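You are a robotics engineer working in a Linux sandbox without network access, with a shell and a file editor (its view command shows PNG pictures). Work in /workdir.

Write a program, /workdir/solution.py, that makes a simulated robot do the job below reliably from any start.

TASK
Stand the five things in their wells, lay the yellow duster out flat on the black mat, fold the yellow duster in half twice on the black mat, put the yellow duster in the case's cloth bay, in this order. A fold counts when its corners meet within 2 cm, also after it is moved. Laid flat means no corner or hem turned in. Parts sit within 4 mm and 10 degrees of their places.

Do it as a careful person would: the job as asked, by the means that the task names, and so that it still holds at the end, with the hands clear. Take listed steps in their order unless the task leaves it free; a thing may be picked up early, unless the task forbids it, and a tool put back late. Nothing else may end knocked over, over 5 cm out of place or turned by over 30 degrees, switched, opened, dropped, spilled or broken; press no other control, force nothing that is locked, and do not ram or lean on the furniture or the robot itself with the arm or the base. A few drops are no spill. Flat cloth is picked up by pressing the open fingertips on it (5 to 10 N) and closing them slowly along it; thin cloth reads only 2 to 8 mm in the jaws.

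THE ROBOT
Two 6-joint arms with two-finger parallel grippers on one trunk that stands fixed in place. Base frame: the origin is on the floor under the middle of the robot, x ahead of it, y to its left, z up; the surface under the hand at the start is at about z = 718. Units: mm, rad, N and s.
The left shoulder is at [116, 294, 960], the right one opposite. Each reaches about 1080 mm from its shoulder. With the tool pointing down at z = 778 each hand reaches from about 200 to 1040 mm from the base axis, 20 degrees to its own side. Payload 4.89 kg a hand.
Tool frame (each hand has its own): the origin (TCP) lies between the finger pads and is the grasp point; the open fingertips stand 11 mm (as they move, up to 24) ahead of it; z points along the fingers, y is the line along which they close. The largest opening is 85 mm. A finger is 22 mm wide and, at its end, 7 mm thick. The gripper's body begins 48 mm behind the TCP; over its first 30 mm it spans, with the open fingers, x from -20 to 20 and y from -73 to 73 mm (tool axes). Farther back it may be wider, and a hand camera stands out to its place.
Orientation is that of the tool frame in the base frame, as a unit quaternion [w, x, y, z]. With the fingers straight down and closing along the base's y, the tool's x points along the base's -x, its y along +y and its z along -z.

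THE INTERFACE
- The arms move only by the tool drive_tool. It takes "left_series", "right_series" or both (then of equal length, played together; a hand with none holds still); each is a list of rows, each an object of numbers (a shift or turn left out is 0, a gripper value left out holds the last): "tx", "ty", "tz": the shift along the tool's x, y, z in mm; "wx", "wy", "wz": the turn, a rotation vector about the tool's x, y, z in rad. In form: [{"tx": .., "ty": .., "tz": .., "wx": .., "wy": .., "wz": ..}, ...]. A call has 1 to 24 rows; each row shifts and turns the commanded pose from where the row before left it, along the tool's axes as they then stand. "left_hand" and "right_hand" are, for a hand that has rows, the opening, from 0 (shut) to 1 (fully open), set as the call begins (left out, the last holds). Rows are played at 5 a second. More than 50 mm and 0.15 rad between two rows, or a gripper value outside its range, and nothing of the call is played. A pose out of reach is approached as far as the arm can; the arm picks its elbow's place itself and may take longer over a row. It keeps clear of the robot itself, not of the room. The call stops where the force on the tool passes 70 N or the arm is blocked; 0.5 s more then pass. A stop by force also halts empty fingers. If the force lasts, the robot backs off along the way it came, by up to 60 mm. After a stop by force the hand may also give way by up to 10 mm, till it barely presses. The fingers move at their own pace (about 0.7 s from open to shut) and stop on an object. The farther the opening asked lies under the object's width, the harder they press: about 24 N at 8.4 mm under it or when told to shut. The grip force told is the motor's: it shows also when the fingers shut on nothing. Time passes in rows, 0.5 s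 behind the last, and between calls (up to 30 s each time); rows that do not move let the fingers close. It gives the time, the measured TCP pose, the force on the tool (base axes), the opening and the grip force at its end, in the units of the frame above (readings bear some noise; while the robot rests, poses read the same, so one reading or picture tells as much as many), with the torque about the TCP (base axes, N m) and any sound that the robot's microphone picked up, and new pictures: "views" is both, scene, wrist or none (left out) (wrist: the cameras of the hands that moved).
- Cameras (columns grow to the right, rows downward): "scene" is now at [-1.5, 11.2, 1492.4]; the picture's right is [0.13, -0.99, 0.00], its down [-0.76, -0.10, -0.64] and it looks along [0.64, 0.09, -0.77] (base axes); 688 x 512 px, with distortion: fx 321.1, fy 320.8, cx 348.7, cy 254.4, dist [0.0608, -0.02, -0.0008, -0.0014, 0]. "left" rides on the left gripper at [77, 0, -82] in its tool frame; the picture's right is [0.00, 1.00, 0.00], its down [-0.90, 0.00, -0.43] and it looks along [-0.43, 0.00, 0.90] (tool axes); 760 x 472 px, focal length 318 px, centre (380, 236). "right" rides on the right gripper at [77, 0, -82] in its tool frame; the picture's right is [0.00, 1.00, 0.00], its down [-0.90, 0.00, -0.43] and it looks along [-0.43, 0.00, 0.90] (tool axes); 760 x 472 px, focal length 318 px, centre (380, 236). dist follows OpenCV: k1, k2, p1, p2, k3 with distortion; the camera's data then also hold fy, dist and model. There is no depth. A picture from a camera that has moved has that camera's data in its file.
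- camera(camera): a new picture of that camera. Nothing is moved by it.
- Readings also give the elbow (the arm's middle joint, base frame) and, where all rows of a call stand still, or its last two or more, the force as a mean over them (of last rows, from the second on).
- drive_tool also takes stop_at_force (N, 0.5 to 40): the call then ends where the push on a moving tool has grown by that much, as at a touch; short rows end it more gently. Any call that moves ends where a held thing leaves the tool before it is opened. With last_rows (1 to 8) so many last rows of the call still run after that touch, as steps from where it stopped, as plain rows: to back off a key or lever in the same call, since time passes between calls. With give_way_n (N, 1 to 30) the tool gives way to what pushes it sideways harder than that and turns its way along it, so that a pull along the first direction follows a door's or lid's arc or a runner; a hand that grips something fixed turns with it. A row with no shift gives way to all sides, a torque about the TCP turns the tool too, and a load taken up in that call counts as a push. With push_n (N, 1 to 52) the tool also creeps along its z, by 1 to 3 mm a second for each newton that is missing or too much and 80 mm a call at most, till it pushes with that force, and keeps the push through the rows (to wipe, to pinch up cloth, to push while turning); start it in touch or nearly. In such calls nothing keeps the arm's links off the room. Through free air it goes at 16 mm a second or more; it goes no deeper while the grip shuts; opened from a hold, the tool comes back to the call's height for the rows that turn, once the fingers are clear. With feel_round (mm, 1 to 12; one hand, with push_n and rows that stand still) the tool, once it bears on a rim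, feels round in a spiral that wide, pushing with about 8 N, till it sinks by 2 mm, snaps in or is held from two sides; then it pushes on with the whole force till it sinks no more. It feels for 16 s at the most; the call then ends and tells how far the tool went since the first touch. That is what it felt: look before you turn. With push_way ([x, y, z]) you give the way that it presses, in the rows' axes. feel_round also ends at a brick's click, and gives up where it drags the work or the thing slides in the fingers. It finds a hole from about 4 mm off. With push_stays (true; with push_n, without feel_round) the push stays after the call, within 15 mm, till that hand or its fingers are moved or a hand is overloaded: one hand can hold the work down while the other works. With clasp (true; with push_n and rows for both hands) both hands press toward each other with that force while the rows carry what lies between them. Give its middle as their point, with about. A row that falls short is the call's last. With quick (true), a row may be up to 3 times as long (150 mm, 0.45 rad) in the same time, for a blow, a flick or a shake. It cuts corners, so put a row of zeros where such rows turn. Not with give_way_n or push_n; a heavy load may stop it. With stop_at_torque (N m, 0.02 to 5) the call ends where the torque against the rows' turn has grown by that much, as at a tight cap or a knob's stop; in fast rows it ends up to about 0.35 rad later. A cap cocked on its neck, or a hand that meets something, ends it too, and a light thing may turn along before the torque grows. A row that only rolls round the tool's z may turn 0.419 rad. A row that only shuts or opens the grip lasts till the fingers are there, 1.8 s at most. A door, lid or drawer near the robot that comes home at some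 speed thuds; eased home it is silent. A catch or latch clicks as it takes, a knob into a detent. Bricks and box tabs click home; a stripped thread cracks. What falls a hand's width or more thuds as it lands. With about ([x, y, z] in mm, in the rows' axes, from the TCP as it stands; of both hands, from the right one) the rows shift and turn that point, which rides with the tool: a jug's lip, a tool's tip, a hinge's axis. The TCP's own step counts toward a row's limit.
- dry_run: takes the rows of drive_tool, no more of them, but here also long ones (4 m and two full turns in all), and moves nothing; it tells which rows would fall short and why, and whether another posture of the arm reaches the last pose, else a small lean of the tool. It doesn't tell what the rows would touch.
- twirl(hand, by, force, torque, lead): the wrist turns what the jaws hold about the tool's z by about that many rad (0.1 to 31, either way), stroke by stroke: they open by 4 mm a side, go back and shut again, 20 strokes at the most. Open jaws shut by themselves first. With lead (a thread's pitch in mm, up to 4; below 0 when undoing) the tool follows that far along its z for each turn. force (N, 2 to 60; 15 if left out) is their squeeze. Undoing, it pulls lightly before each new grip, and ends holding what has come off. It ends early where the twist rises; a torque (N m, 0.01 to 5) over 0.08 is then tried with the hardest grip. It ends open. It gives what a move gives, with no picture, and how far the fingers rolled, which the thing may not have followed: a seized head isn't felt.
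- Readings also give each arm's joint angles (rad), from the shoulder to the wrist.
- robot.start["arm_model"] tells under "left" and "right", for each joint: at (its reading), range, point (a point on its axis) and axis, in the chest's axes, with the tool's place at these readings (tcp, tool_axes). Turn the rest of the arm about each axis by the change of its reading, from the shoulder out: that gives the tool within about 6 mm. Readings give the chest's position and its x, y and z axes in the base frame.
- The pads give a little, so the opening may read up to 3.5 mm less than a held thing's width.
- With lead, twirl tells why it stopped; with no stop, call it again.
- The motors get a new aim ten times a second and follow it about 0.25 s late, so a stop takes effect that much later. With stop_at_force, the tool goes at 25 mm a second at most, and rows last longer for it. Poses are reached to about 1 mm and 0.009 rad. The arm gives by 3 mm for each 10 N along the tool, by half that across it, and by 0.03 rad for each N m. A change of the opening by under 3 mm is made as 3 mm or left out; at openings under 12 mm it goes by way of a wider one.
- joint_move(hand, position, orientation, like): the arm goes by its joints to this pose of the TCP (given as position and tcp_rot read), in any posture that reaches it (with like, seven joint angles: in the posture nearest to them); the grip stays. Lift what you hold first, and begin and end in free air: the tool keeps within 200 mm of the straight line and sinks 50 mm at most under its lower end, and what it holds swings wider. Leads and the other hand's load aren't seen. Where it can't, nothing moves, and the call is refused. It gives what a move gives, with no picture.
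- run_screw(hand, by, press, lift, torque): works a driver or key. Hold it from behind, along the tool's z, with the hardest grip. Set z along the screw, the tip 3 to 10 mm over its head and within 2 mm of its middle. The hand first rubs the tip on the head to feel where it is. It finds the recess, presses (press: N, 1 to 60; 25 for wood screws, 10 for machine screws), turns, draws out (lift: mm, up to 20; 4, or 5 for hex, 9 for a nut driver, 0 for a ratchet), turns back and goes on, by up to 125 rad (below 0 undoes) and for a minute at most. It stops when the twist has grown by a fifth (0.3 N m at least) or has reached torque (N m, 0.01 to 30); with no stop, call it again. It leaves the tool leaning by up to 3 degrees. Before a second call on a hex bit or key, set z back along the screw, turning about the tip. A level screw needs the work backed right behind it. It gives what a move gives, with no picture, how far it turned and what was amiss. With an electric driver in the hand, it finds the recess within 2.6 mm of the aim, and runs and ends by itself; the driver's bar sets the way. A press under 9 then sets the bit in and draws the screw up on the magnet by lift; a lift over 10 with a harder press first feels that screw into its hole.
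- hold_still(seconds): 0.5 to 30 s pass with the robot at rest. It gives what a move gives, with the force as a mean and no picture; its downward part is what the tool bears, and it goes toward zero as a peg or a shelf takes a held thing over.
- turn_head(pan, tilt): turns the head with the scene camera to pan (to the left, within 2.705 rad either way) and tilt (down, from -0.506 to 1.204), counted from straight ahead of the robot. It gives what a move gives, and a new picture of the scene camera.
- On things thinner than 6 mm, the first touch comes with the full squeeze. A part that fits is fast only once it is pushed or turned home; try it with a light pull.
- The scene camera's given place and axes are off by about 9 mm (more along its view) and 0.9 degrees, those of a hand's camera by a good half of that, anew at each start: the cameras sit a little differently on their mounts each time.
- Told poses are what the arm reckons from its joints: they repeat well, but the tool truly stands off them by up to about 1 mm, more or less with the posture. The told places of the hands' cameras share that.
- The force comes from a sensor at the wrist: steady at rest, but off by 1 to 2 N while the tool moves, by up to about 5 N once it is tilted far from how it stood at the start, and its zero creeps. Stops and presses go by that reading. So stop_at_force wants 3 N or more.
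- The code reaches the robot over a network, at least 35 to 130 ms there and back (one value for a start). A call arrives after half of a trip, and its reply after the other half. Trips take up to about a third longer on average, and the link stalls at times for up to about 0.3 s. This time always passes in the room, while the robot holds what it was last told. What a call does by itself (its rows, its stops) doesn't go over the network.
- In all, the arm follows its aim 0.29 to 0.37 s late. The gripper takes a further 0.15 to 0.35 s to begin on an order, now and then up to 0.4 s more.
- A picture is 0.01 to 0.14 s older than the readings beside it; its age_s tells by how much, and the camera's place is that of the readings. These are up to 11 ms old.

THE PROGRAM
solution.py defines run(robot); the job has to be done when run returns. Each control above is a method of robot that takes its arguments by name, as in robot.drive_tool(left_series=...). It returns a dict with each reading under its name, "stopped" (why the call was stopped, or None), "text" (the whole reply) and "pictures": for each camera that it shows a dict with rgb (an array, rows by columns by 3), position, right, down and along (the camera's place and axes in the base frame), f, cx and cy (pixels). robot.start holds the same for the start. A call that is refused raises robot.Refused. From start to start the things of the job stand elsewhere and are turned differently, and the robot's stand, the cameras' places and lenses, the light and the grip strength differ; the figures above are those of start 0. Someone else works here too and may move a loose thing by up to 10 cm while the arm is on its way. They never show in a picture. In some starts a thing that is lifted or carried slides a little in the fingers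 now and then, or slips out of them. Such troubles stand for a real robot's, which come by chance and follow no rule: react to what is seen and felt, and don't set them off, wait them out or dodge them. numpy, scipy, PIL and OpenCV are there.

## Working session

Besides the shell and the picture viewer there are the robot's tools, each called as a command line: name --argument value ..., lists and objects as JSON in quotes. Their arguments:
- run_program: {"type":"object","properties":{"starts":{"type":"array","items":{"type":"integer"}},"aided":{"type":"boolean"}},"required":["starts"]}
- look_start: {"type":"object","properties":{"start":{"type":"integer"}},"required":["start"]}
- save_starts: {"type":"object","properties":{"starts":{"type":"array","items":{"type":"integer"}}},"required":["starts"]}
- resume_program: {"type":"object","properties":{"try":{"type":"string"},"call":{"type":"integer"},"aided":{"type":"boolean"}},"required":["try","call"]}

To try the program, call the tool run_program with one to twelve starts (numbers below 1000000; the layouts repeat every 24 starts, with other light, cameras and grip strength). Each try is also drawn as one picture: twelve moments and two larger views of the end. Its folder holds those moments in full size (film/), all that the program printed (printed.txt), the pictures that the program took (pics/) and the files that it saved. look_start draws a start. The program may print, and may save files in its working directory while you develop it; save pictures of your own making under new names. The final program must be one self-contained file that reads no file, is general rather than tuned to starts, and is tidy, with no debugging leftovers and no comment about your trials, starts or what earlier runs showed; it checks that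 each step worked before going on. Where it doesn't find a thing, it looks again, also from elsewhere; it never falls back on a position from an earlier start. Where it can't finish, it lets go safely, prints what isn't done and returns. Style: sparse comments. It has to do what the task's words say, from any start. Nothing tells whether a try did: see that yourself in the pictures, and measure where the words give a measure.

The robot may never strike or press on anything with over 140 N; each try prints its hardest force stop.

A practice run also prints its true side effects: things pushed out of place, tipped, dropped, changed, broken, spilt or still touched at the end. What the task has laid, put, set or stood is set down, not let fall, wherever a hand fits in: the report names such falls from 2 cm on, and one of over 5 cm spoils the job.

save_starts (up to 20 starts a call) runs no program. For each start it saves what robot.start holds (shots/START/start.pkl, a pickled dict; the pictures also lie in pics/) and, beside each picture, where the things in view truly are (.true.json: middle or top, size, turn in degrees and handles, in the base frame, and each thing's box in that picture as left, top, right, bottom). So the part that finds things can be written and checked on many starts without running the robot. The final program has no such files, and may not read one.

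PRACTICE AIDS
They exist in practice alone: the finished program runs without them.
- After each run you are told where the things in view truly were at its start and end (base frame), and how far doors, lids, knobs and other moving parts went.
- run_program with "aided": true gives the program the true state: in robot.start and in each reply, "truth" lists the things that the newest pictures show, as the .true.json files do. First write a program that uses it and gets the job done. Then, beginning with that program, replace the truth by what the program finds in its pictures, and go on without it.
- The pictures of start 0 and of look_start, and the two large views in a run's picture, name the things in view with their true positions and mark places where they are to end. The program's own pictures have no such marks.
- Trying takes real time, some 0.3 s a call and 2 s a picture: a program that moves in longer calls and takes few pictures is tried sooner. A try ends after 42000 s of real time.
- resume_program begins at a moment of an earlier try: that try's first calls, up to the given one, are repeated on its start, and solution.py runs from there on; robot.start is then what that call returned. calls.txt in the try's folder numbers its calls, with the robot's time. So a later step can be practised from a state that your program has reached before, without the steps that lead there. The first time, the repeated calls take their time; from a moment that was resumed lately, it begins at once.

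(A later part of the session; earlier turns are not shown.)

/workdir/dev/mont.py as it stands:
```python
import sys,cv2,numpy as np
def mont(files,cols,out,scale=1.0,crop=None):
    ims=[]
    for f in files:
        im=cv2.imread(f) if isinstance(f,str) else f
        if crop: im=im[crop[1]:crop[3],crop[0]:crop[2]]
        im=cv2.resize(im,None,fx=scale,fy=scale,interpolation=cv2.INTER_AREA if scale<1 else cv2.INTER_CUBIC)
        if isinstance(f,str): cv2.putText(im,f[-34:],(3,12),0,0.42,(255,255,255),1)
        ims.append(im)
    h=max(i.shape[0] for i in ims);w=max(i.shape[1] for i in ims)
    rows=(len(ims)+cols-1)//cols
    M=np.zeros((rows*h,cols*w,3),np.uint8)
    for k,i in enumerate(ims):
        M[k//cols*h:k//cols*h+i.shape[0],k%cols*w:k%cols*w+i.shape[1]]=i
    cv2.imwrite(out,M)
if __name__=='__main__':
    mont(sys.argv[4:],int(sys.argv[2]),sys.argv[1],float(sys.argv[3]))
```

```bash
cd /workdir && cat src/f_job.py src/e_cloth.py src/i_run.py src/x_trace.py src/x_all.py src/x_h.py src/x_e.py
```

```text
# ---------------------------------------------------------------- moving and looking

OVERVIEWS = [((-70, -160, 30), 400, np.pi / 2), ((-20, -180, 30), 340, np.pi / 2 + 0.65, 0.15),
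             ((-160, -170, 30), 340, np.pi / 2 - 0.7, 0.15)]


class Worker(Body):
    """The robot at the bench: finds it, looks about and moves clear of what stands there."""

    def __init__(self, robot):
        super().__init__(robot)
        self.mount = {hand: np.zeros(6) for hand in HANDS}
        self.bench = self.case = self.home = self.white = self.hand = self.idle = None
        self.things = {}

    def look(self, camera):
        picture = self.robot.camera(camera=camera)["pictures"][camera]
        if camera == "scene":
            return View(picture)
        return View(picture, self.mount[camera], self.pose(camera), self.width(camera))

    def obstacles(self, things=None, case=None):
        solids = [block(self.bench, box) for box in [TABLE, BOARD] + KEEP_OUT]
        solids += [block(case or self.case or self.bench, box) for box in [CASE] + WALLS]
        return Obstacles(solids + [thing.solid() for thing in (self.things.values() if things is None else things)])

    def clearance(self, points, grow=0.0):
        """How high points are over the table, the board or the case."""
        on_bench, on_case = self.bench.to_local(points), self.case.to_local(points)
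        level = np.where(inside(on_bench, TABLE), 0.0, -200.0)
        level[inside(on_bench, BOARD, grow)] = BOARD_TOP
        for box in [CASE] + WALLS:
            level[inside(on_case, box, grow)] = box[5]
        return on_bench[..., 2] - level

    def balls(self, hand, p, rot, q, local):
        return np.vstack([placed(local, p, rot), arm_balls(self.chain[hand], q)])

    def ways(self, hand, start, goal):
        """Ways between two poses on which no joint passes its end, the low and straight ones first."""
        chain = self.chain[hand]
        for bend, rise, straight in itertools.product((0, 80, 170), (None, 0, 40, 90, 160, 240), (True, False)):
            level = max(start[0][2], goal[0][2]) + (rise or 0)
            ends = [start, goal] if rise is None else [(at_height(p, level), rot) for p, rot in (start, goal)]
            first, last = (chain.solve(*end, margin=-0.05) for end in ends)
            if first is None or last is None:
                continue
            count = int(max(np.abs(last - first).max() / 0.12, (length(ends[1][0] - ends[0][0]) + bend) / 35)) + 2
            way = []
            for share in np.linspace(0, 1, count)[1:-1]:
                p, rot = chain.forward(first + (last - first) * share)[:2]
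                p = ends[0][0] + (ends[1][0] - ends[0][0]) * share if straight else p
                way.append((p + unit(at_height(chain.base - p, 0)) * bend * np.sin(np.pi * share), rot))
            yield [ends[0], *way, ends[1], goal]

    def travel(self, hand, p, rot, grip=None, load=None, **options):
        """Goes to a pose through free air. load gives balls for what the hand carries."""
        chain, other = self.chain[hand], HANDS[hand == "left"]
        local = np.vstack([hand_balls(self.width(hand)), hand_balls(self.width(hand) if grip is None else grip)]
                          + ([] if load is None else [load]))
        obstacles = self.obstacles()
        idle = self.balls(other, *self.pose(other), self.joints(other), hand_balls(self.width(other)))

        def gap(pose):
            q = chain.solve(*pose, margin=-0.05)
            if q is None:
                return -np.inf
            balls = self.balls(hand, *pose, q, local)
            return min(obstacles.gap(balls), gap_between(balls, idle) - 20)

        if gap(self.pose(hand)) == -np.inf:
            self.move(hand, self.pose(hand)[0] + unit(chain.base + UP * 100 - self.pose(hand)[0]) * 40)
        start = self.pose(hand)
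        ends, gaps = np.array([start[0], p]), np.array([max(gap(start), -40), max(gap((p, rot)), 0)])
        for margin in (20, 6):
            for way in self.ways(hand, start, (p, rot)):
                if all(gap(pose) > min(margin, *(gaps - 2 + length(ends - pose[0]) * np.where(gaps < 0, 0.7, 0.1)))
                       for pose in way):
                    way = [b for a, b in zip([start] + way, way)
                           if length(a[0] - b[0]) > 0.05 or not np.allclose(a[1], b[1], atol=1e-3)] or way[-1:]
                    return self.follow({hand: way}, grip=None if grip is None else {hand: grip}, **options)
        raise Trouble(f"there is no free way for the {hand} hand")

    def vantage(self, hand, target, distance, yaw, lean=0.0):
        """A pose within reach, as near as may be to the one asked, from which the hand's camera sees the target."""
        chain, obstacles = self.chain[hand], self.obstacles()
        outward = unit(at_height(target - chain.base, 0))
        for farther, tip in itertools.product((0, 50, 110), np.arange(0, 0.9, 0.08)):
            rot = turn(np.cross(outward, UP) * tip) @ facing(yaw, lean)
            p = target - rot @ (LENS + unit([-0.36, 0, 0.93]) * (distance + farther))
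            q = chain.solve(p, rot, margin=0.25)
            if q is not None and obstacles.gap(self.balls(hand, p, rot, q, hand_balls(85))) > 25:
                return p, rot
        return None

    def look_from(self, hand, target, distance, yaw, lean=0.0):
        """Pictures of a place on the bench: one, or none where the hand can't get there."""
        pose = self.vantage(hand, self.bench.to_room(target), distance, self.bench.yaw + yaw, lean)
        with contextlib.suppress(Trouble):
            if pose and not self.travel(hand, *pose, grip=85):
                self.jaws({hand: 85})
                return [self.look(hand)]
        return []

    def rest(self, hand):
        """A pose that keeps a hand out of the way."""
        def room(pose):
            return min(obstacles.gap(self.balls(hand, *pose, chain.solve(*pose), hand_balls(85))), 20)

        chain, obstacles = self.chain[hand], self.obstacles()
        return max(((np.array([x, np.sign(chain.base[1]) * y, 1080]), facing(0.0))
                    for x, y in ((480, 560), (380, 300), (360, 200), (380, 100))), key=room)

    def park(self, hand):
        self.travel(hand, *self.rest(hand))

    def find_bench(self):
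        view = View(self.robot.start["pictures"]["scene"])
        guess = Frame([750, 0, 721], 0.0)
        for pan in (0.0, -0.5, 0.5, None):
            score, self.bench = match_sketch(view, guess, (130, -20), (465, 245), 0, 600,
                                             np.radians(np.arange(0, 360, 4)), 12)
            if score > 0.52:
                self.bench = match_sketch(view, self.bench, (130, -20), (465, 245), 0, 20,
                                          np.radians(np.arange(-4, 4.1)), 4)[1]
                return
            if pan is not None:
                self.reading = self.robot.turn_head(pan=pan, tilt=0.87)
                view = self.look("scene")
        raise Trouble("the case and the mat are not to be seen")

    def survey(self):
        """Finds the bench exactly, and with it how the working hand's camera sits. Returns the pictures taken."""
        self.find_bench()
        wells = self.bench.to_room([-180, 0, 0])
        self.hand, self.idle = sorted(HANDS, key=lambda h: length(wells - self.chain[h].base))
        self.park(self.idle)
        sightings = []
        for place in [OVERVIEWS[0], (MAT, 430, np.pi / 2), OVERVIEWS[1], ((-185, -5, 43), 200, 2.4), OVERVIEWS[2]]:
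            middle, half = (MAT, (235, 235)) if place[0] is MAT else ((-110, 0, FOAM_TOP), (175, 140))
            for view in self.look_from(self.hand, *place):
                score, seeming = match_sketch(view, self.bench, middle[:2], half, middle[2], 40 if sightings else 80,
                                              np.radians(np.arange(-4, 4.1)), 2.5)
                if score > 0.4:
                    self.bench = self.bench if sightings else seeming
                    sightings.append((view, seeming, middle))
        if len(sightings) < 3:
            raise Trouble("the case is not to be seen from close by")
        self.mount[self.hand], self.bench = calibrate(sightings, self.bench)
        self.case = self.bench
        views = [view for view, _, _ in sightings]
        table = self.bench.grid(np.arange(-250, 100, 10), np.arange(190, 260, 10))
        self.white = np.median(np.vstack([v.sample(v.smooth, table)[v.sample(v.clear, table) > 0.5] for v in views]), 0)
        return views


# ---------------------------------------------------------------- the duster's outline

SIDE = 315.0
# A pinch leaves a crease, which would curl a corner if it were any nearer to it.
MARGIN = 30


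def fit_line(points):
    """Middle, direction from first to last, and largest miss of a line through points."""
    middle = points.mean(axis=0)
    along = np.linalg.svd(points - middle, full_matrices=False)[2][0]
    along = along * np.sign(along @ (points[-1] - points[0]))
    return middle, along, length(np.cross(points - middle, along)).max()


def crossing(a, u, b, v):
    return a + u * np.cross(b - a, v)[2] / max(np.cross(u, v)[2], 0.05)


def cloth_depth(view, points, white, least):
    """How far points of a millimetre grid lie inside the duster's shape in a picture; NaN where it shows nothing."""
    colours = view.sample(view.smooth, points) * (white.mean() / white)
    blobs, _ = ndimage.label(ndimage.binary_opening(yellowness(colours) > least, np.ones((3, 3))))
    core = (np.bincount(blobs.ravel()) > 6000)[blobs] & (blobs > 0)
    strength = colours[..., :2].min(axis=-1) - colours[..., 2]
    mask = core & (strength > ndimage.maximum_filter(strength, 9) / 2)
    mask = ndimage.binary_fill_holes(mask | ndimage.binary_erosion(core, iterations=3))
    depth = np.where(mask, ndimage.distance_transform_edt(mask) - 0.5, 0.5 - ndimage.distance_transform_edt(~mask))
    return np.where(ndimage.binary_erosion(view.sample(view.clear, points) > 0.5, iterations=7), depth, np.nan)


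Hold = collections.namedtuple("Hold", "index along clean after_corner before_corner")


class Spread:
    """The duster as it lies: its outline in the bench frame, anticlockwise with a point each millimetre.

    Pictures from several sides agree on the outline only where it lies low; raised tells how far they differ.
    relief is a map of how fast the shading changes, which it does at every fold.
    """

    def __init__(self, views, bench, white, level=3.0):
        self.low = np.array([-200, TABLE[2] + 6])
        points = bench.grid(np.arange(self.low[0], TABLE[1] - 6), np.arange(self.low[1], 330), level)
        least = np.where(inside(bench.to_local(points), BOARD, 10), 0.28, 0.15)
        for view in views:
            settle_on_mat(view, bench)
        depths = np.reshape([cloth_depth(view, points, white, least) for view in views], (-1, *least.shape))
        mask = np.nansum(depths.clip(-30, 10), axis=0) > 0
        if mask.sum() < 6000:
            raise Trouble("the duster is not to be seen")
        shades = [ndimage.gaussian_gradient_magnitude(np.log(view.sample(view.smooth[..., 1], points) + 10), 2.0)
                  for view in views]
        self.relief = 100 * np.sum(shades, axis=0, where=depths > 8) / np.sum(depths > 8, axis=0).clip(1)
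        contour = max(cv2.findContours(np.uint8(mask), cv2.RETR_EXTERNAL, cv2.CHAIN_APPROX_NONE)[0], key=len)
        ring = ndimage.gaussian_filter1d(contour[::-1, 0].astype(float), 1.0, axis=0, mode="wrap")
        way = np.cumsum(length(ring - np.roll(ring, 1, axis=0)))
        ring = np.column_stack([np.interp(np.arange(way[-1]), way, c, period=way[-1]) for c in ring.T])
        on_ring = depths[:, ring[:, 1].round().astype(int), ring[:, 0].round().astype(int)]
        seen = (np.isfinite(on_ring).sum(axis=0) > 1) & inside(ring + self.low, TABLE, -9)
        self.raised = np.where(seen, np.fmax.reduce(on_ring) - np.fmin.reduce(on_ring), 10)
        self.ring = np.pad(ring + self.low, ((0, 0), (0, 1)))
        filled = np.argwhere(cv2.fillPoly(np.zeros(mask.shape, np.uint8), [contour], 1))
        self.share = len(filled) / SIDE ** 2
        self.middle = np.append(filled.mean(axis=0)[::-1] + self.low, 0)

    def stretch(self, first, count, way=1):
        return self.ring[(first + way * np.arange(count)) % len(self.ring)]

    def corners(self):
        """Outline points that stand out, each with how much it looks like one of the cloth's own corners."""
        ahead, behind = (np.roll(self.ring, k, axis=0) - self.ring for k in (-12, 12))
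        bend = np.arctan2(np.cross(-behind, ahead)[:, 2], np.sum(-behind * ahead, axis=1))
        found = {}
        for i in np.flatnonzero((bend > 0.6) & (bend == ndimage.maximum_filter1d(bend, 25, mode="wrap"))):
            (a, u, miss_a), (b, v, miss_b) = (fit_line(self.stretch(i + 5 * way, 22, way)) for way in (1, -1))
            tip = crossing(a, u, b, v)
            found[i] = (ramp(abs(u @ v), 0.5, 0.22) * ramp(length(self.ring - tip).min(), 5, 2.5)
                        * ramp(max(miss_a, miss_b), 2.0, 0.9) * ramp(np.roll(self.raised, 20 - i)[:41].mean(), 7, 3))
        return found

    def features(self, i):
        middle, along, miss = fit_line(self.stretch(i - 12, 25))
        patch = Frame(middle, bearing(along)).grid(np.arange(-14, 15, 2), np.arange(10, 41, 2))[..., :2] - self.low
        return along, miss, np.roll(self.raised, 10 - i)[:21].mean(), ndimage.map_coordinates(
            self.relief, patch.T[::-1], order=0).mean()

    def holds(self):
        """Places to pinch the outline; clean tells how much each looks like a single layer at a hem."""
        size, corners = len(self.ring), self.corners()
        own = np.array(list(corners.values())) > 0.5
        for i in range(0, size, 4):
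            offsets = wrap(np.array(list(corners)) - i, size)
            if np.all(np.abs(offsets) >= MARGIN):
                along, miss, raised, relief = self.features(i)
                clean = ramp(miss, 3.5, 1.2) * ramp(raised, 6, 1.5) * ramp(relief, 2.2, 0.45)
                yield Hold(i, along, clean, *(np.any(np.abs(offsets[own] - side * MARGIN) < 4) for side in (-1, 1)))

    def choices(self):
        """Pairs of holds on one hem, and single holds paired with themselves, each with its promise."""
        for first, last in itertools.product(list(self.holds()), repeat=2):
            count = (last.index - first.index) % len(self.ring)
            worth = 50 * first.after_corner + 50 * last.before_corner
            if count == 0:
                yield (30 + worth / 2) * first.clean + length(self.ring[first.index] - self.middle) / 20, first, last
            elif 96 <= count <= SIDE - 2 * MARGIN + 8 and first.clean * last.clean > 0.1:
                points = self.stretch(first.index, count)
                chord = unit(points[-1] - points[0])
                bow = length(np.cross(points - points[0], chord)).max() / count
                raised = np.mean(np.roll(self.raised, -first.index)[:count] > 4)
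                straight = ramp(min(chord @ first.along, chord @ last.along), 0.85, 0.97) * ramp(bow, 0.12, 0.03)
                yield (count + worth) * first.clean * last.clean * straight * (1 - raised / 2), first, last

    def square(self):
        """Corners of the four straight sides that fit the outline best, and how far the outline strays from them."""
        box = np.pad(cv2.boxPoints(cv2.minAreaRect(np.float32(self.ring[:, :2]))), ((0, 0), (0, 1))).astype(float)
        ends = np.sort([length(self.ring - corner).argmin() for corner in box])
        counts = (np.roll(ends, -1) - ends) % len(self.ring)
        if counts.min() < 60:
            return box, np.inf
        lines = [fit_line(self.stretch(i + 8, count - 16)) for i, count in zip(ends, counts)]
        corners = np.array([crossing(*lines[k][:2], lines[k - 1][0], -lines[k - 1][1]) for k in range(4)])
        return corners, max([miss for _, _, miss in lines] + [length(self.ring - corner).min() for corner in corners])

    def curls(self):
        """Where those corners of the open duster belong that stand up."""
        corners, stray = self.square()
        if stray > 24 or self.share < 0.93:
            return []
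        gaps = length(self.ring - corners[:, None])
        raised = np.array([self.raised[gap < gap.min() + 12].mean() for gap in gaps])
        return list(corners[(raised > 4.2) & (raised + gaps.min(axis=1) / 2 > 7)])

    def smooth(self):
        """Whether no flap lies turned back on top."""
        return np.sum(self.relief > 1.3) < 2400

    def folds(self):
        """How many times the duster is neatly halved: 0 if it lies flat, None if it is in disorder."""
        corners, stray = self.square()
        sides = np.sort(length(corners - np.roll(corners, 1, axis=0)))
        if stray < 9 and self.share > 0.965:
            return 0
        if stray < 11 and np.abs(sides - [160, 160, 318, 318]).max() < 10:
            return 1
        if stray < 13 and np.abs(sides - 161).max() < 10 and self.smooth():
            return 2
        return None


# ---------------------------------------------------------------- the job

def stand_clear(worker):
    """Sets down whatever the hands still hold, and takes them away from the work."""
    for hand in HANDS:
        with contextlib.suppress(Trouble, worker.robot.Refused):
            if worker.reading[hand + "_grip_force"] > 8:
                worker.move(hand, at_height(worker.pose(hand)[0], worker.bench.origin[2] + 40), stop_at_force=6)
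                worker.let_go([hand], worker.width(hand) + 20)
    for hand in HANDS:
        with contextlib.suppress(Trouble, worker.robot.Refused):
            worker.park(hand)


def run(robot):
    worker = Folder(robot)
    steps = {"stand the five things in their wells": lambda: worker.pack(worker.survey()),
             "flatten, fold and stow the duster": worker.fold_and_stow}
    try:
        for name in list(steps):
            steps[name]()
            del steps[name]
        print("Done: the five things stand in their wells and the duster lies folded in its bay.")
    except (Trouble, robot.Refused) as trouble:
        print(f"Stopped: {trouble}. Not done: {'; '.join(steps)}.")
    if worker.case:
        stand_clear(worker)


import pickle,time,traceback
NAMES={'cleaner':'gloss cleaner bottle','oil':'string oil bottle','tuner':'pocket tuner','tin':'fret paste tin','slide':'brass slide'}
def r1(v): return np.round(np.asarray(v,float),1).tolist()
def r0(v): return np.round(np.asarray(v,float)).astype(int).tolist()
class Rec:
    def __init__(s,r): s.r=r;s.log=[];s.T={};s.bal=[];s.n=0;s.f=open('trace.txt','w');s.t0=time.time()
    def __getattr__(s,k): return getattr(s.r,k)
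    def say(s,*a): print(s.n,'t%.0f/%.0f'%(s.w.reading['time_s'],time.time()-s.t0),*a,file=s.f,flush=True)
    def camera(s,**k):
        r=s.r.camera(**k);s.n+=1;s.log.append({**s.w.reading,**r,'n':s.n})
        for t in r.get('truth',[]): s.T[t['name']]=t
        return r
    def drive_tool(s,**k):
        r=s.r.drive_tool(**k);s.n+=1
        if r['stopped'] or 'feel_round' in k: s.say('   STOP',('feel ' if 'feel_round' in k else '')+(r['stopped'] or 'none')[11:70],r1(np.subtract(r['left_position'],s.w.reading['left_position'])),r['left_force'],r['right_force'])
        elif 'short' in r['text']: s.say('   SHORT',[l for l in r['text'].split('\n') if 'short' in l][0][:250])
        return r
    def save(s):
        w=s.w;pickle.dump(dict(log=s.log,mount=w.mount,bench=(w.bench.origin,w.bench.yaw),white=w.white,hand=w.hand,start={k:v for k,v in s.r.start.items()}),open('log2.pkl','wb'))
def trace(w,name,after):
    f=getattr(w,name)
    def g(*a,**k):
        try: r=f(*a,**k)
        except Trouble as e: w.robot.say('TROUBLE in',name,e);raise
        after(r,*a);return r
    setattr(w,name,g)
def trace_pack(w):
    R=w.robot
    def err(t): return r1((t.middle-R.T[NAMES[t.name]]['centre'])@w.bench.axes) if NAMES[t.name] in R.T else ''
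    trace(w,'well_in',lambda r,*a:R.say('well',r1(w.bench.to_local(r.middle)[:2]-WELLS[r.name][:2]),r1(np.degrees(w.case.yaw-w.bench.yaw))))
    trace(w,'find',lambda r,v,n,*a:R.say('found',n,round(r[0],2),*(r0(w.bench.to_local(r[1].middle)),'tilt',r0(np.degrees(np.arccos(min(1,r[1].axes[2,2])))),'err',err(r[1]),r[1].sunk) if r[1] else ()))
    trace(w,'pick',lambda r,n,pose,o,wd:R.say('picked',n,'lean',r0(np.degrees(np.arccos(-pose[1][2,2]))),'open',o,w.width(w.hand),'held',r1(r.middle),r1(np.degrees(r.axes[:2,2]))))
    trace(w,'in_hand',lambda r,*a:R.say('in_hand',r1(r[0].middle),r1(np.degrees(r[0].axes[:2,2])),'err',err(r[0].moved(*r[1].tool)),R.T.get(NAMES[r[0].name],{}).get('tilt')))
    trace(w,'lower',lambda r,pose,*a:R.say('lowered',r,r1((w.pose(w.hand)[0]-pose[0])@w.bench.axes),w.force(w.hand)))
def mis(C):
    D=length(C[:,None]-C);return r1([min(max(D[0,1],D[2,3]),max(D[0,3],D[1,2])),D.max()])
def trace_cloth(w):
    R=w.robot;R.k=0;w.chosen=None
    def seen(S,*a):
        d=R.T.get('yellow duster');R.k+=1
        for r in R.log: r.setdefault('k',R.k)
        R.say('cloth',R.k,S.folds(),'area %.3f stray %.1f'%(S.share,S.square()[1]),r0(length(S.square()[0]-np.roll(S.square()[0],1,0))),d and (r0(w.bench.to_local(d['own_corners'])-MAT),d['lies_open'],r0(d['top_z']-w.bench.origin[2]),mis(np.array(d['own_corners']))))
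    for r in R.log: r['k']=0
    trace(w,'see_cloth',seen)
    def pinched(r,P,*a): R.say('pinch',[(h[0],r0(w.bench.to_local(w.pose(h)[0])-MAT),w.width(h)) for h in P])
    jw=w.jaws
    def jaws(o,rows=1,**k):
        r=jw(o,rows,**k)
        if rows==5 and 'push_n' in k: pinched(0,o)
        return r
    w.jaws=jaws
    def clamped(P,*a): pinched(0,[w.hand]);R.say('carry splay',round(np.degrees(w.track.yaw)),r0(np.degrees(np.arcsin(P[0][1][:,2]@w.bench.axes@w.track.axes[:,1]))))
    trace(w,'clamp',clamped)
    trace(w,'far_end_shift',lambda r:R.say('carry aimed',r1(r@w.bench.axes@w.track.axes[:,0]),'yellow duster' in R.T and r0(w.track.to_local(w.bench.to_local(R.T['yellow duster']['own_corners'])))))
    for n in('send',): trace(w,n,lambda *a:0)
    trace(w,'shake_out',lambda r,*a:R.say('draw',round(np.degrees(bearing(w.gathered))),1));trace(w,'pat',lambda r,S:r and R.say('fold pat%d'%len(S.curls())));[trace(w,n,lambda r,S,*a,n=n:R.say('fold',n,*a)) for n in('fold','fold_again','stow')]
    trace(w,'carry',lambda r,P,*a:R.say('carry',[(h[0],r0(w.bench.to_local(w.pose(h)[0])-MAT),r0(max(np.degrees(np.arccos(min(1,-q[2,2]))) for p,q in P[h]))) for h in P]))
def boot(robot,run):
    D=pickle.load(open('/workdir/runs/%s/log2.pkl'%run,'rb'))
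    robot.start.setdefault('arm_model',D['start']['arm_model'])
    R=Rec(robot);w=R.w=Folder(R);w.mount=D['mount'];w.bench=w.case=Frame(*D['bench']);w.white=D['white'];w.hand=D['hand'];w.idle=HANDS[w.hand=='left']
    return R,w
def tc(w): return w.bench.to_local(w.robot.T['yellow duster']['own_corners'])*[1,1,0]
def closeups(w):
    def more(S,*a):
        if S.share<.56 and S.square()[1]<12 and (S.folds() or not on_mat(S.middle)):
            w.robot.k+=.5;[w.look_from(w.hand,S.middle,230 if S.share<.4 else 300,np.pi/2+yaw,0.15) for yaw in(-2,0,2)]
            for r in w.robot.log: r.setdefault('k',w.robot.k)
            w.robot.k=int(w.robot.k)
    trace(w,'see_cloth',more)
_run,_Folder=run,Folder
def run(robot):
    global Folder
    R=Rec(robot);w=R.w=_Folder(R);trace_pack(w);Folder=lambda r:w
    fs=w.fold_and_stow
    def f(): trace_cloth(w);closeups(w);fs()
    w.fold_and_stow=f
    try: _run(R)
    except Exception: print(traceback.format_exc()[-400:])
    R.say('end');R.save()
def corners(w):
    r=w.robot.camera(camera='left');w.im=r['pictures']['left']['rgb'];return w.bench.to_local(w.robot.T['yellow duster']['own_corners'])
def press(w,h,spot,rot,o,push):
    p=w.bench.to_room(at_height(spot,tip_reach(o)+3))
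    w.travel(h,p+UP*40,rot,grip=o);w.follow({h:[(p+UP*12,rot),(p+UP*5,rot),(p+UP*2,rot)]},step=20);w.jaws({h:o},rows=4,push_n=push)
def up(w,h): w.move(h,w.pose(h)[0]+UP*50,step=15)
IM=[]
def shot(w,tag):
    im=w.im[170:400,240:520,::-1].copy();cv2.putText(im,tag,(3,13),0,.45,(255,255,255));IM.append(im)
def sheet(cols):
    while len(IM)%cols: IM.append(IM[0]*0)
    cv2.imwrite('/workdir/dev/m1.png',np.vstack([np.hstack(IM[i:i+cols]) for i in range(0,len(IM),cols)]))
import os
def job():
    q=open('/workdir/dev/which').read().strip().split('\n');open('/workdir/dev/which','w').write('\n'.join(q[1:]));print(q[0]);run,rest=q[0].split(None,1);return run,eval(rest)
IM=pickle.load(open('/workdir/dev/shots.pkl','rb')) if os.path.exists('/workdir/dev/shots.pkl') else []
def shot(w,tag,box=(195,345,280,480)):
    im=cv2.resize(w.im[box[0]:box[1],box[2]:box[3],::-1],(200,150),interpolation=cv2.INTER_AREA);cv2.putText(im,tag,(3,13),0,.45,(255,255,255));IM.append(im)
def sheet(cols):
    pickle.dump(IM,open('/workdir/dev/shots.pkl','wb'))
    while len(IM)%cols: IM.append(IM[0]*0)
    cv2.imwrite('/workdir/dev/m1.png',np.vstack([np.hstack(IM[i:i+cols]) for i in range(0,len(IM),cols)]))
def result(w,mid):
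    w.park('right');w.look_from('left',mid,230,np.pi/2+.6,0.2);C=corners(w);shot(w,'M%.0f'%mis(C)[1],(56,416,140,620));print('END',r0(C),mis(C))
def slide(w,frm,a0,to,a1,o=60):
    h='left';press(w,h,frm,facing(w.bench.yaw+a0),o,6);z=w.pose(h)[0][2]
    w.move(h,at_height(w.bench.to_room(to),z),facing(w.bench.yaw+a1),step=12,swing=.1,push_n=6);up(w,h)
def tip_pose(w,x,y,z,lean,splay,side,roll,o=0):
    rot=turn(UP*(w.bench.yaw+np.pi/2))@turn([lean,0,0])@turn([0,splay*side,0])@facing(np.pi*roll)
    n=w.bench.axes@[-np.cos(lean),0,np.sin(lean)]
    return w.bench.to_room([x,y,z])-rot[:,2]*tip_reach(o)+n*o/2,rot
def flip_paths(w,y,rows,inset=24):
    ob=w.obstacles();best=(-99,None)
    def opts(h,side):
        for splay,roll in itertools.product((0.35,0.5,0.65),(0,1)):
            P=[tip_pose(w,x,y+side*(79-inset),z,l,splay,side,roll,o) for x,z,l,o in rows];Q=[w.chain[h].solve(*p,margin=.05) for p in P]
            if all(q is not None and q[2]>.25 for q in Q) and np.abs(np.diff(Q,axis=0)).max()<1.5:
                B=[w.balls(h,*p,q,hand_balls(r[3])) for p,q,r in zip(P,Q,rows)]
                yield P,B,(splay,roll)
    for a,b in itertools.product(opts('left',-1),opts('right',1)):
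        g=min(gap_between(*x) for x in zip(a[1],b[1]))
        if min(g,50)-10*(a[2][0]+b[2][0])>best[0]: best=(min(g,50)-10*(a[2][0]+b[2][0]),dict(left=a[0],right=b[0]),a[2],b[2],round(g))
    return best
def iron(w,spot,ang,steps=(25,42,56,68),push=4,h='left'):
    P=next(w.paths([(*spot[:2],27,ang+np.pi/2,0,0)]*2));h=list(P)[0]
    w.press(P,0)
    for o in steps: w.jaws({h:o},rows=3,push_n=push)
    up(w,h)
def close(w,i,tag):
    C=corners(w);v=w.look_from('left',at_height(C[i],0),170,bearing(C[i]-C.mean(0))+np.pi/2,0.5) or w.look_from('left',at_height(C[i],0),170,bearing(C[i]-C.mean(0))-np.pi/2,0.3)
    C=corners(w);shot(w,tag+' z%.0f'%C[i,2],(120,330,240,520));print(tag,r0(C[i]),end='; ')
def stroke(w,c,u,pin,z=3.5,push=0):
    for hs,ya,yb in itertools.product((HANDS,HANDS[::-1]),(0,1,2,3),(1,-1)):
        a=(w.bench.to_room(at_height(pin,24)),facing(ya*np.pi/2));ub=w.bench.axes@u
        rot=turn(np.cross(UP,ub)*.2)@facing(bearing(ub)+yb*np.pi/2);B=[(w.bench.to_room(at_height(c+u*d,hh))-rot[:,2]*24,rot) for d,hh in((-40,50),(-40,z+1.4),(8,z+1.4),(30,z+1.4),(30,50))]
        qa=w.chain[hs[1]].solve(*a);qb=[w.chain[hs[0]].solve(*b) for b in B]
        if qa is not None and all(q is not None for q in qb) and gap_between(w.balls(hs[1],*a,qa,hand_balls(60)),w.balls(hs[0],*B[1],qb[1],hand_balls(0)))>40: break
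    else: print('no reach');return
    w.send({hs[1]:(a[0]+UP*50,a[1]),hs[0]:B[0]},60);w.jaws({hs[0]:0})
    w.follow({hs[1]:[(a[0]+UP*6,a[1]),a,a]},step=15);w.jaws({hs[1]:60},rows=3,push_n=8,push_stays=True)
    w.follow({hs[0]:B[1:3]},step=10)
    if push: w.jaws({hs[0]:0},rows=10,push_n=push)
    print('under',r0(corners(w)),w.force(hs[0]));w.follow({hs[0]:B[3:]},step=10);up(w,hs[1]);w.send({})
def pat(w,c,u,push=5,rows=((-22,12),(3,10),(8,4))):
    c=at_height(c,0);P=next(w.paths([(*(c+u*d)[:2],z+24.2,bearing(u)+np.pi/2,0,0) for d,z in((rows[0][0],60),*rows)]));h=list(P)[0]
    w.send({h:P[h][0]},0);w.follow({h:[q for q in P[h] for _ in(0,1)]},step=8);print('over',r0(corners(w)),end=' ');w.jaws({h:0},rows=4,push_n=push);print('under',r0(corners(w)));up(w,h);w.send({})
def run(robot):
    run,steps=job();R,w=boot(robot,run);trace_cloth(w)
    def pic(tag,box=(130,400,200,560)): C=corners(w);shot(w,tag,box);R.say('carry',tag,r0(C-MAT))
    trace(w,'clamp',lambda *a:pic('clamp'));trace(w,'carry',lambda *a:pic('carry',(0,472,65,695)))
    try:
        for name,*a in steps:
            if name=='set': globals().update(a[0]);continue
            if name=='track': w.track=EDGES[a[0]];w.open_side=np.radians(a[1]);continue
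            mid=lambda:(corners(w),w.bench.to_local(R.T['yellow duster']['centre']))[1]
            if name=='xpat': c=corners(w).mean(0);pat(w,c,unit(at_height(c-mid(),0)),5,((-30,25),(-10,12),(-8,8)))
            else: getattr(w,name)(w.find_cloth(),*a)
            result(w,mid())
    except Trouble as e: print(e)
    sheet(6);print(''.join(l.split(None,2)[2] for l in open('trace.txt') if 'carry [' not in l and ' cloth ' not in l).replace(', ',','))
```

```bash
cd /workdir && cat dev/lib.py | head -60; cat dev/mock.py; grep -n "" runs/088_start4012/trace.txt | head -70 | cut -c1-170
```

```text
import glob,pickle,json,sys,time,os
sys.path.insert(0,'/workdir/dev')
from mont import mont
SRC=''.join(open(f).read() for f in sorted(glob.glob('/workdir/src/[a-w]_*.py')))
open('/tmp/_src.py','w').write(SRC)
exec(compile(SRC,'/tmp/_src.py','exec'))
np.set_printoptions(suppress=True,precision=2,linewidth=170)
STARTS=sorted(int(os.path.basename(d)) for d in glob.glob('/workdir/shots/*'))
def start(n): return pickle.load(open(f'/workdir/shots/{n}/start.pkl','rb'))
def truth(n):
    T={}
    for f in glob.glob(f'/workdir/shots/{n}/pics/*.true.json'):
        for t in json.load(open(f))['things']: T[t['name']]=t
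    return T
def true_frame(T):
    m=T["case's cloth bay"];return Frame(np.array(m['top'])-UP*17,np.radians(m['yaw']))

def tool_of(r,h):
    w,x,y,z=r[h+'_tcp_rot'];return np.array(r[h+'_position']),Rotation.from_quat([x,y,z,w]).as_matrix()
def logs(pat,cal=False):
    for d in sorted(glob.glob('/workdir/runs/'+pat),key=lambda d:int(d.split('start')[1])):
        if not os.path.exists(d+'/log.pkl'): continue
        L=pickle.load(open(d+'/log.pkl','rb'));T={}
        for r in L:
            for t in r.get('truth',[]): T[t['name']]=t
        V=[View(p,np.zeros(6),tool_of(r,c),r[c+'_width']) for r in L[1:] for c,p in r['pictures'].items()]
        if not cal: yield d,V,T;continue
        m,m2,o,y=pickle.load(open(d+'/cal.pkl','rb'))
        for i,v in enumerate(V): v.remount(m2 if i<2 else m)
        yield d,V,T,Frame(o,y)
def survey(V,n):
    class R: pass
    r=R();r.start=start(n);w=Worker(r);w.find_bench();F=w.bench
    L=V[2:];Rr=V[:2]
    s,F=match_sketch(L[0],F,(-70,0),(215,140),FOAM_TOP,70,np.radians(np.arange(-5,5.1)),3);S=[(L[0],F,(-70,0,FOAM_TOP))];sc=[s]
    for v in L[1:4]:
        s,f=match_sketch(v,F,(-170,0),(110,135),FOAM_TOP,40,np.radians(np.arange(-3,3.1)),2);sc.append(s);S.append((v,f,(-170,0,FOAM_TOP)))
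    def mm(v):
        s,f=match_sketch(v,F,MAT[:2],(235,235),0,40,np.radians(np.arange(-3,3.1)),3);sc.append(s);return (v,f,MAT)
    S.append(mm(L[4]))
    m,F=calibrate(S,F)
    m2,_=calibrate([mm(v) for v in Rr],F,True)
    return m,m2,F,np.array(sc)
NAMES={'cleaner':'gloss cleaner bottle','oil':'string oil bottle','tuner':'pocket tuner','tin':'fret paste tin','slide':'brass slide'}
def draw(v,th,size=110,k=2):
    c=v.project(th.middle);im=cv2.resize(cv2.getRectSubPix(v.rgb[...,::-1].copy(),(size,size),tuple(map(float,np.clip(c,0,2000)))),None,fx=k,fy=k,interpolation=cv2.INTER_CUBIC)
    for u in v.project(th.outline(v.place,3)[0]):
        q=np.int32(((u-c+size/2)*k-.5).round())
        if 0<=q.min() and q.max()<len(im): im[q[1],q[0]]=255,255,0
    return im

def logs2(pat):
    for d in sorted(glob.glob('/workdir/runs/'+pat),key=lambda d:(d.split('_start')[0],int(d.split('start')[1]))):
        if not os.path.exists(d+'/log2.pkl'): continue
        D=pickle.load(open(d+'/log2.pkl','rb'));F=Frame(*D['bench'])
        for k in sorted({r.get('k',0) for r in D['log']}-{0}):
            rs=[r for r in D['log'] if r.get('k')==k];T={t['name']:t for r in rs for t in r.get('truth',[])}
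            yield d.split('/')[-1].replace('start','')+':%g'%k,lambda rs=rs:[View(p,D['mount'][c],tool_of(r,c),r[c+'_width']) for r in rs for c,p in r['pictures'].items() if c!='scene'][-3:],F,D['white'],T.get('yellow duster')
def offline(run,k):
    D=pickle.load(open('/workdir/runs/%s/log2.pkl'%run,'rb'))
import sys,pickle,os,shutil,runpy,numpy as np
from scipy.spatial.transform import Rotation as Ro
D=pickle.load(open('/workdir/runs/%s/log2.pkl'%sys.argv[1],'rb'));n=int(sys.argv[2]);L=[r for r in D['log'] if r['n']<=n][-3:]
keep={f:open(f,'rb').read() if os.path.exists(f) else None for f in('/workdir/dev/which','/workdir/dev/shots.pkl')}
os.makedirs('/tmp/mock',exist_ok=True);os.chdir('/tmp/mock');G=runpy.run_path('/workdir/solution.py')
class M:
    class Refused(Exception): pass
    def __init__(s): s.start=s.r=dict(L[-1]);s.k=0;s.c={h:G['Chain'](D['start']['arm_model'][h],np.array(D['start']['chest position'])) for h in('left','right')}
    def camera(s,camera): s.k+=1;l=L[(s.k-1)%3];return {**s.r,'pictures':{camera:list(l['pictures'].values())[0]}}
    def drive_tool(s,**k):
        r=s.r=dict(s.r,stopped=None,text='')
        for h in('left','right'):
            w,x,y,z=r[h+'_tcp_rot'];R=Ro.from_quat([x,y,z,w]);p=np.array(r[h+'_position'])
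            for row in k.get(h+'_series',[]): p=p+R.apply([row.get(a,0) for a in('tx','ty','tz')]);R=R*Ro.from_rotvec([row.get(a,0) for a in('wx','wy','wz')])
            x,y,z,w=R.as_quat();r[h+'_tcp_rot']=[w,x,y,z];r[h+'_position']=p.tolist();q=s.c[h].solve(p,R.as_matrix(),-.1);assert q is not None,(h,p);r[h+'_joint angles']=np.insert(q,2,0).tolist()
            if h+'_hand' in k: r[h+'_width']=max(k[h+'_hand']*85,float(os.environ.get('W',4.4)))
        return r
try: G['run'](M())
finally:
    for f,b in keep.items(): open(f,'wb').write(b) if b is not None else os.path.exists(f) and os.remove(f)
1:16 t26/30 found cleaner 0.71 [-214, -159, 55] tilt 1 err [-0.4, -0.1, 1.1] 0.0
2:16 t26/37 found oil 0.68 [-135, -181, 47] tilt 0 err [-0.4, 0.1, 1.1] 0.0
3:16 t26/67 found tuner 0.82 [61, -214, 36] tilt 1 err [-0.3, 0.1, 1.1] 0.0
4:16 t26/81 found tin 0.59 [-271, -250, 29] tilt 26 err [-0.6, -0.2, 1.5] 0.0
5:16 t26/83 found slide 0.71 [-83, -252, 31] tilt 0 err [-0.6, 0.9, 1.1] 0.0
6:25 t71/113 picked tin lean 5 open 78 51.8 held [8.6, 0.6, 22.6] [-23.5, -0.4]
7:28 t77/120 in_hand [8.7, 0.2, 22.6] [-22.5, -0.1] err [-0.0, -0.1, 1.3] 1
8:30 t78/123    STOP row 4 (left hand): the force on the tool changed by as much [1.3, 0.5, -2.3] [0.0, 0.7, 0.7] [1.0, -0.6, -0.2]
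9:30 t80/123 lowered True [-0.6, 0.5, 3.0] [0.  0.7 0.7]
10:44 t99/140 found cleaner 0.72 [-215, -159, 55] tilt 1 err [-0.8, -0.2, 1.1] 0.0
11:44 t99/141 found oil 0.73 [-135, -181, 47] tilt 0 err [-0.5, 0.2, 0.6] 0.0
12:44 t99/148 found tuner 0.82 [60, -214, 36] tilt 1 err [-0.6, -0.2, 1.5] 0.0
13:44 t99/152 found tin 0.63 [-26, -208, 34] tilt 1 err [-0.7, -0.3, 1.7] 0.0
14:44 t99/155 found slide 0.73 [-83, -252, 31] tilt 0 err [-0.8, 0.8, 1.2] 0.0
15:52 t130/177 picked tin lean 25 open 78 51.5 held [9.0, -0.8, 22.1] [-23.3, 0.4]
16:55 t134/181 in_hand [9.1, -0.1, 22.4] [-23.9, 0.0] err [0.6, -0.3, 1.9] 0
17:55 t134/181 well [0.3, -0.1] -0.1
18:57 t135/185    STOP row 11 (left hand): the force on the tool changed by as muc [1.3, 1.5, -22.5] [0.4, 0.1, 1.2] [0.9, -0.8, -0.1]
19:57 t138/185 lowered True [-1.0, 0.4, 1.7] [0.4 0.1 1.2]
20:65 t152/195 picked cleaner lean 36 open 64 36.5 held [10.7, -0.1, 20.1] [-33.8, 0.1]
21:68 t156/200 in_hand [10.8, 0.1, 20.7] [-33.9, -0.0] err [-1.0, -0.0, 0.6] 1
22:68 t156/200 well [0.4, -0.3] 0.0
23:70 t160/203 lowered True [-0.5, 0.1, 0.3] [-0.8 -0.1  4.3]
24:78 t175/214 picked oil lean 24 open 55 28.8 held [6.9, 0.0, 21.8] [-23.1, 0.2]
25:79 t175/216    STOP row 7 (left hand): the held thing left the tool; the comman [117.3, -86.8, 35.8] [0.2, 0.6, -0.1] [0.9, -0.9, -0.2]
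26:80 t178/217 TROUBLE in in_hand the oil slipped from the fingers
27:92 t194/229 found cleaner 0.7 [-218, 64, 66] tilt 0 err [-0.8, -0.9, 0.6] 18.5
28:92 t194/231 found oil 0.74 [-137, -49, 58] tilt 92 err [-1.0, -0.1, 2.1] 0.0
29:92 t194/234 found tuner 0.82 [61, -214, 36] tilt 1 err [-0.3, 0.2, 1.0] 0.0
30:92 t194/234 found tin 0.54 [-216, -13, 44] tilt 0 err [0.4, -1.1, 0.1] 18.5
31:92 t194/237 found slide 0.73 [-83, -252, 31] tilt 0 err [-0.6, 0.9, 1.4] 0.0
32:98 t212/250 found oil 0.77 [-137, -49, 58] tilt 91 err [-0.8, -0.5, 1.9] 0.0
33:106 t230/264 picked slide lean 24 open 50 24.0 held [9.9, 0.6, 27.1] [-23.4, -0.2]
34:109 t234/272 in_hand [9.5, -0.0, 27.9] [-23.4, -0.1] err [0.2, 0.2, 0.6] 0
35:111 t236/274 lowered True [0.2, -0.1, 0.8] [-1.7  0.4  4.5]
36:125 t256/289 found cleaner 0.69 [-218, 63, 66] tilt 0 err [-0.9, -1.1, 0.6] 18.5
37:125 t256/291 found oil 0.73 [-137, -49, 58] tilt 91 err [-1.0, -0.1, 1.9] 0.0
38:125 t256/294 found tuner 0.82 [61, -214, 36] tilt 1 err [-0.3, -0.0, 1.2] 0.0
39:125 t256/294 found tin 0.54 [-216, -14, 44] tilt 0 err [0.4, -1.3, 0.1] 18.5
40:125 t256/297 found slide 0.75 [-130, -208, 43] tilt 0 err [-0.6, 0.2, 0.9] 0.0
41:131 t274/309 found oil 0.76 [-137, -49, 57] tilt 92 err [-0.9, 0.1, 1.2] 0.0
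42:139 t288/322 picked slide lean 24 open 50 24.0 held [10.1, -0.1, 27.5] [-23.4, 0.3]
43:142 t292/329 in_hand [10.0, 0.1, 28.4] [-23.5, 0.1] err [-0.8, 0.2, 0.6] 0
44:144 t295/332 lowered True [-0.1, 0.3, 0.2] [-0.7  0.5  4.1]
45:158 t314/347 found cleaner 0.7 [-218, 64, 66] tilt 0 err [-0.8, -0.8, 0.6] 18.5
46:158 t314/349 found oil 0.74 [-137, -49, 59] tilt 90 err [-0.8, -0.3, 2.7] 0.0
47:158 t314/352 found tuner 0.82 [60, -214, 37] tilt 0 err [-0.5, -0.2, 1.8] 0.0
48:158 t314/352 found tin 0.53 [-216, -13, 44] tilt 0 err [0.5, -1.0, 0.1] 18.5
49:158 t314/355 found slide 0.75 [-130, -207, 43] tilt 0 err [-0.4, -0.2, 1.3] 0.0
50:164 t333/368 found oil 0.77 [-137, -49, 57] tilt 91 err [-0.9, -0.4, 1.6] 0.0
51:172 t347/380 picked slide lean 24 open 50 23.7 held [9.1, -0.3, 27.0] [-22.9, 0.4]
52:175 t351/388 in_hand [8.9, -0.0, 27.8] [-22.9, 0.1] err [-1.0, 0.1, 0.6] 0
53:177 t354/391 lowered True [0.2, 0.3, 0.5] [-0.9 -0.1  5.9]
54:191 t374/409 found cleaner 0.7 [-218, 63, 66] tilt 0 err [-0.9, -1.0, 0.6] 18.5
55:191 t374/410 found oil 0.73 [-137, -49, 58] tilt 91 err [-1.1, -0.1, 1.9] 0.0
56:191 t374/414 found tuner 0.82 [60, -214, 36] tilt 1 err [-0.5, -0.0, 1.5] 0.0
57:191 t374/414 found tin 0.53 [-216, -14, 44] tilt 0 err [0.3, -1.2, 0.1] 18.5
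58:191 t374/416 found slide 0.75 [-130, -208, 43] tilt 0 err [-0.9, 0.2, 1.2] 0.0
59:197 t392/431 found oil 0.76 [-137, -49, 58] tilt 91 err [-1.1, -0.2, 1.7] 0.0
60:205 t406/446 picked slide lean 24 open 50 23.0 held [9.4, 0.7, 26.3] [-23.4, 0.0]
61:208 t411/455 in_hand [9.3, 0.0, 27.3] [-23.5, -0.0] err [-0.5, 0.3, 0.2] 1
62:210 t414/458 lowered True [-0.2, 0.2, -0.2] [-1.6  0.9  5.5]
63:224 t433/476 found cleaner 0.69 [-218, 63, 66] tilt 0 err [-0.9, -1.2, 0.6] 18.5
64:224 t433/478 found oil 0.74 [-137, -49, 58] tilt 91 err [-1.1, -0.3, 2.1] 0.0
65:224 t433/481 found tuner 0.81 [60, -214, 36] tilt 1 err [-0.5, -0.0, 1.1] 0.0
66:224 t433/482 found tin 0.54 [-216, -14, 44] tilt 0 err [0.4, -1.4, 0.1] 18.5
67:224 t433/484 found slide 0.75 [-130, -208, 43] tilt 0 err [-0.9, 0.2, 1.2] 0.0
68:230 t451/498 found oil 0.77 [-137, -49, 57] tilt 91 err [-0.9, -0.2, 1.2] 0.0
69:238 t465/511 picked slide lean 24 open 50 24.0 held [8.6, 0.3, 26.9] [-23.3, 0.1]
70:241 t470/519 in_hand [8.4, 0.1, 27.6] [-23.2, -0.0] err [-0.6, 0.7, 0.8] 1
```

```bash
cd /workdir && sed -n 1,110p src/d_things.py
```

```text
# ---------------------------------------------------------------- the five things

SIZES = {"cleaner": (38, 38, 85), "oil": (29, 29, 68), "tuner": (42, 24, 46), "tin": (52, 52, 40),
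         "slide": (24, 24, 60)}
# Round things as convex parts, each a list of (radius, height); the first part is the coloured one.
PROFILES = {"cleaner": [[(19, 1.5), (19, 68.5), (17.5, 70.5)], [(10, 70.5), (10, 85.5)]],
            "oil": [[(14.5, 1.5), (14.5, 53.5), (13, 56)], [(7.5, 56), (7.5, 68.3)]],
            "tin": [[(26, 1.5), (26, 34), (24.3, 39.7)]],
            "slide": [[(12, 0), (12, 60)]]}
TOP_RINGS = {"tin": 23.2, "slide": 9.3}


def ramp(value, low, high):
    return np.clip((value - low) / (high - low), 0, 1)


def tint(name, colours):
    """How much white-balanced colours look like those of a thing, from 0 to 1."""
    logs = np.log(colours + 12)
    a, b = logs[..., 0] - logs[..., 1], logs[..., 1] - logs[..., 2]
    if name == "cleaner":
        return ramp(-b, 0.08, 0.2) * ramp(-a, -0.08, 0.02)
    if name == "oil":
        return ramp(-a, 0.03, 0.18) * ramp(b, 0.08, 0.16)
    if name == "tuner":
        return ramp(-b, 0.1, 0.22) * ramp(a, 0.06, 0.16)
    if name == "tin":
        return ramp(a + 0.3 * b, 0.42, 0.55) * ramp(b, 0.06, 0.14) * ramp(a - b, -0.3, -0.05)
    return ramp(b, 0.27, 0.42) * ramp(b - a, -0.18, -0.03) * ramp(a, -0.05, 0.05)


def yellowness(colours):
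    return (colours[..., :2].min(axis=-1) - colours[..., 2]) / (colours.max(axis=-1) + 10)


class Thing:
    """One of the five things at a pose, with its foot sunk by so much in a well."""

    def __init__(self, name, middle, axes, sunk=0.0):
        self.name, self.middle, self.axes, self.sunk = name, np.asarray(middle, float), axes, sunk
        self.half = np.array(SIZES[name]) / 2
        self.round = name in PROFILES

    def solid(self):
        return self.middle, self.axes, self.half, self.round

    def moved(self, shift, rot=np.eye(3)):
        return Thing(self.name, shift + rot @ self.middle, rot @ self.axes)

    def to_room(self, local):
        return self.middle + np.maximum(local, [-np.inf, -np.inf, self.sunk - self.half[2]]) @ self.axes.T

    def skin(self, parts=None, around=12, levels=4):
        """Points all over its surface."""
        if not self.round:
            cube = np.array(list(itertools.product(np.linspace(-1, 1, levels + 1), repeat=3)))
            return self.to_room(cube[np.sum(np.abs(cube) == 1, axis=1) >= 2] * self.half)
        ring = np.array([heading(a) for a in np.linspace(0, 2 * np.pi, around, endpoint=False)])
        rings = [ring * r + UP * (z - self.half[2]) for part in PROFILES[self.name][:parts]
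                 for r, z in list(np.linspace(part[0], part[1], levels)) + part[2:]]
        return self.to_room(np.vstack(rings))

    def balls(self):
        return np.pad(self.skin(), ((0, 0), (0, 1)), constant_values=3.0)

    def crown(self, eye):
        """Points of the cap, lid, display or bore that are seen from eye."""
        eye = (eye - self.middle) @ self.axes + UP * self.half[2]
        points = np.array([(-1, -1, 0), (-1, 1, 0), (1, -1, 0), (1, 1, 0)]) * self.half
        parts = PROFILES.get(self.name, ())
        if len(parts) > 1:
            points = np.vstack([points * 0.2 + UP * (2 * self.half[2] - down) for down in (3, 11)])
            seen = ~hidden(points, eye, parts[:1])
        else:
            points = points * (0.35 if self.round else np.array([0.25, 0.1, 0])) + UP * 2 * self.half[2]
            seen = np.full(4, eye[2] > 2 * self.half[2] + 0.25 * length(eye[:2]))
        return self.to_room(points[seen] - UP * self.half[2])

    def twins(self):
        """Poses in which its coloured part fills about the same room."""
        if not self.round:
            return [Thing(self.name, self.middle, self.axes @ turn([0, k * np.pi / 2, 0])) for k in (1, 2, 3)]
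        cap = 2 * self.half[2] - PROFILES[self.name][0][-1][1]
        return [Thing(self.name, self.to_room(-UP * cap), self.axes @ turn([np.pi, 0, 0]))]

    def outline(self, eye, spacing=5.0):
        """The edges seen from eye, as points and tangents."""
        eye = (eye - self.middle) @ self.axes + UP * self.half[2]
        edges = []
        if self.round:
            parts = PROFILES[self.name]
            for part in parts:
                edges += [(points[seen], along[seen]) for points, along in lathe_edges(part, eye, spacing)
                          for seen in [~hidden(points, eye, [other for other in parts if other is not part])]]
            if self.name in TOP_RINGS and eye[2] > 2 * self.half[2] + 0.2 * length(eye[:2]):
                edges.append(circle(TOP_RINGS[self.name], 2 * self.half[2], spacing * 0.7))
        else:
            eye = eye - UP * self.half[2]
            for (i, j, k), sj, sk in itertools.product(((0, 1, 2), (1, 2, 0), (2, 0, 1)), (-1, 1), (-1, 1)):
                if (eye[j] * sj > self.half[j]) != (eye[k] * sk > self.half[k]):
                    points = np.zeros((int(2 * self.half[i] / spacing), 3))
                    points[:, i] = np.linspace(-1, 1, len(points)) * (self.half[i] - 3)
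                    points[:, j], points[:, k] = sj * (self.half[j] - 0.4), sk * (self.half[k] - 0.4)
                    edges.append((points + UP * self.half[2], np.tile(np.eye(3)[i], (len(points), 1))))
        points, along = (np.vstack(part) for part in zip(*edges))
        return self.to_room(points - UP * self.half[2]), along @ self.axes.T
```

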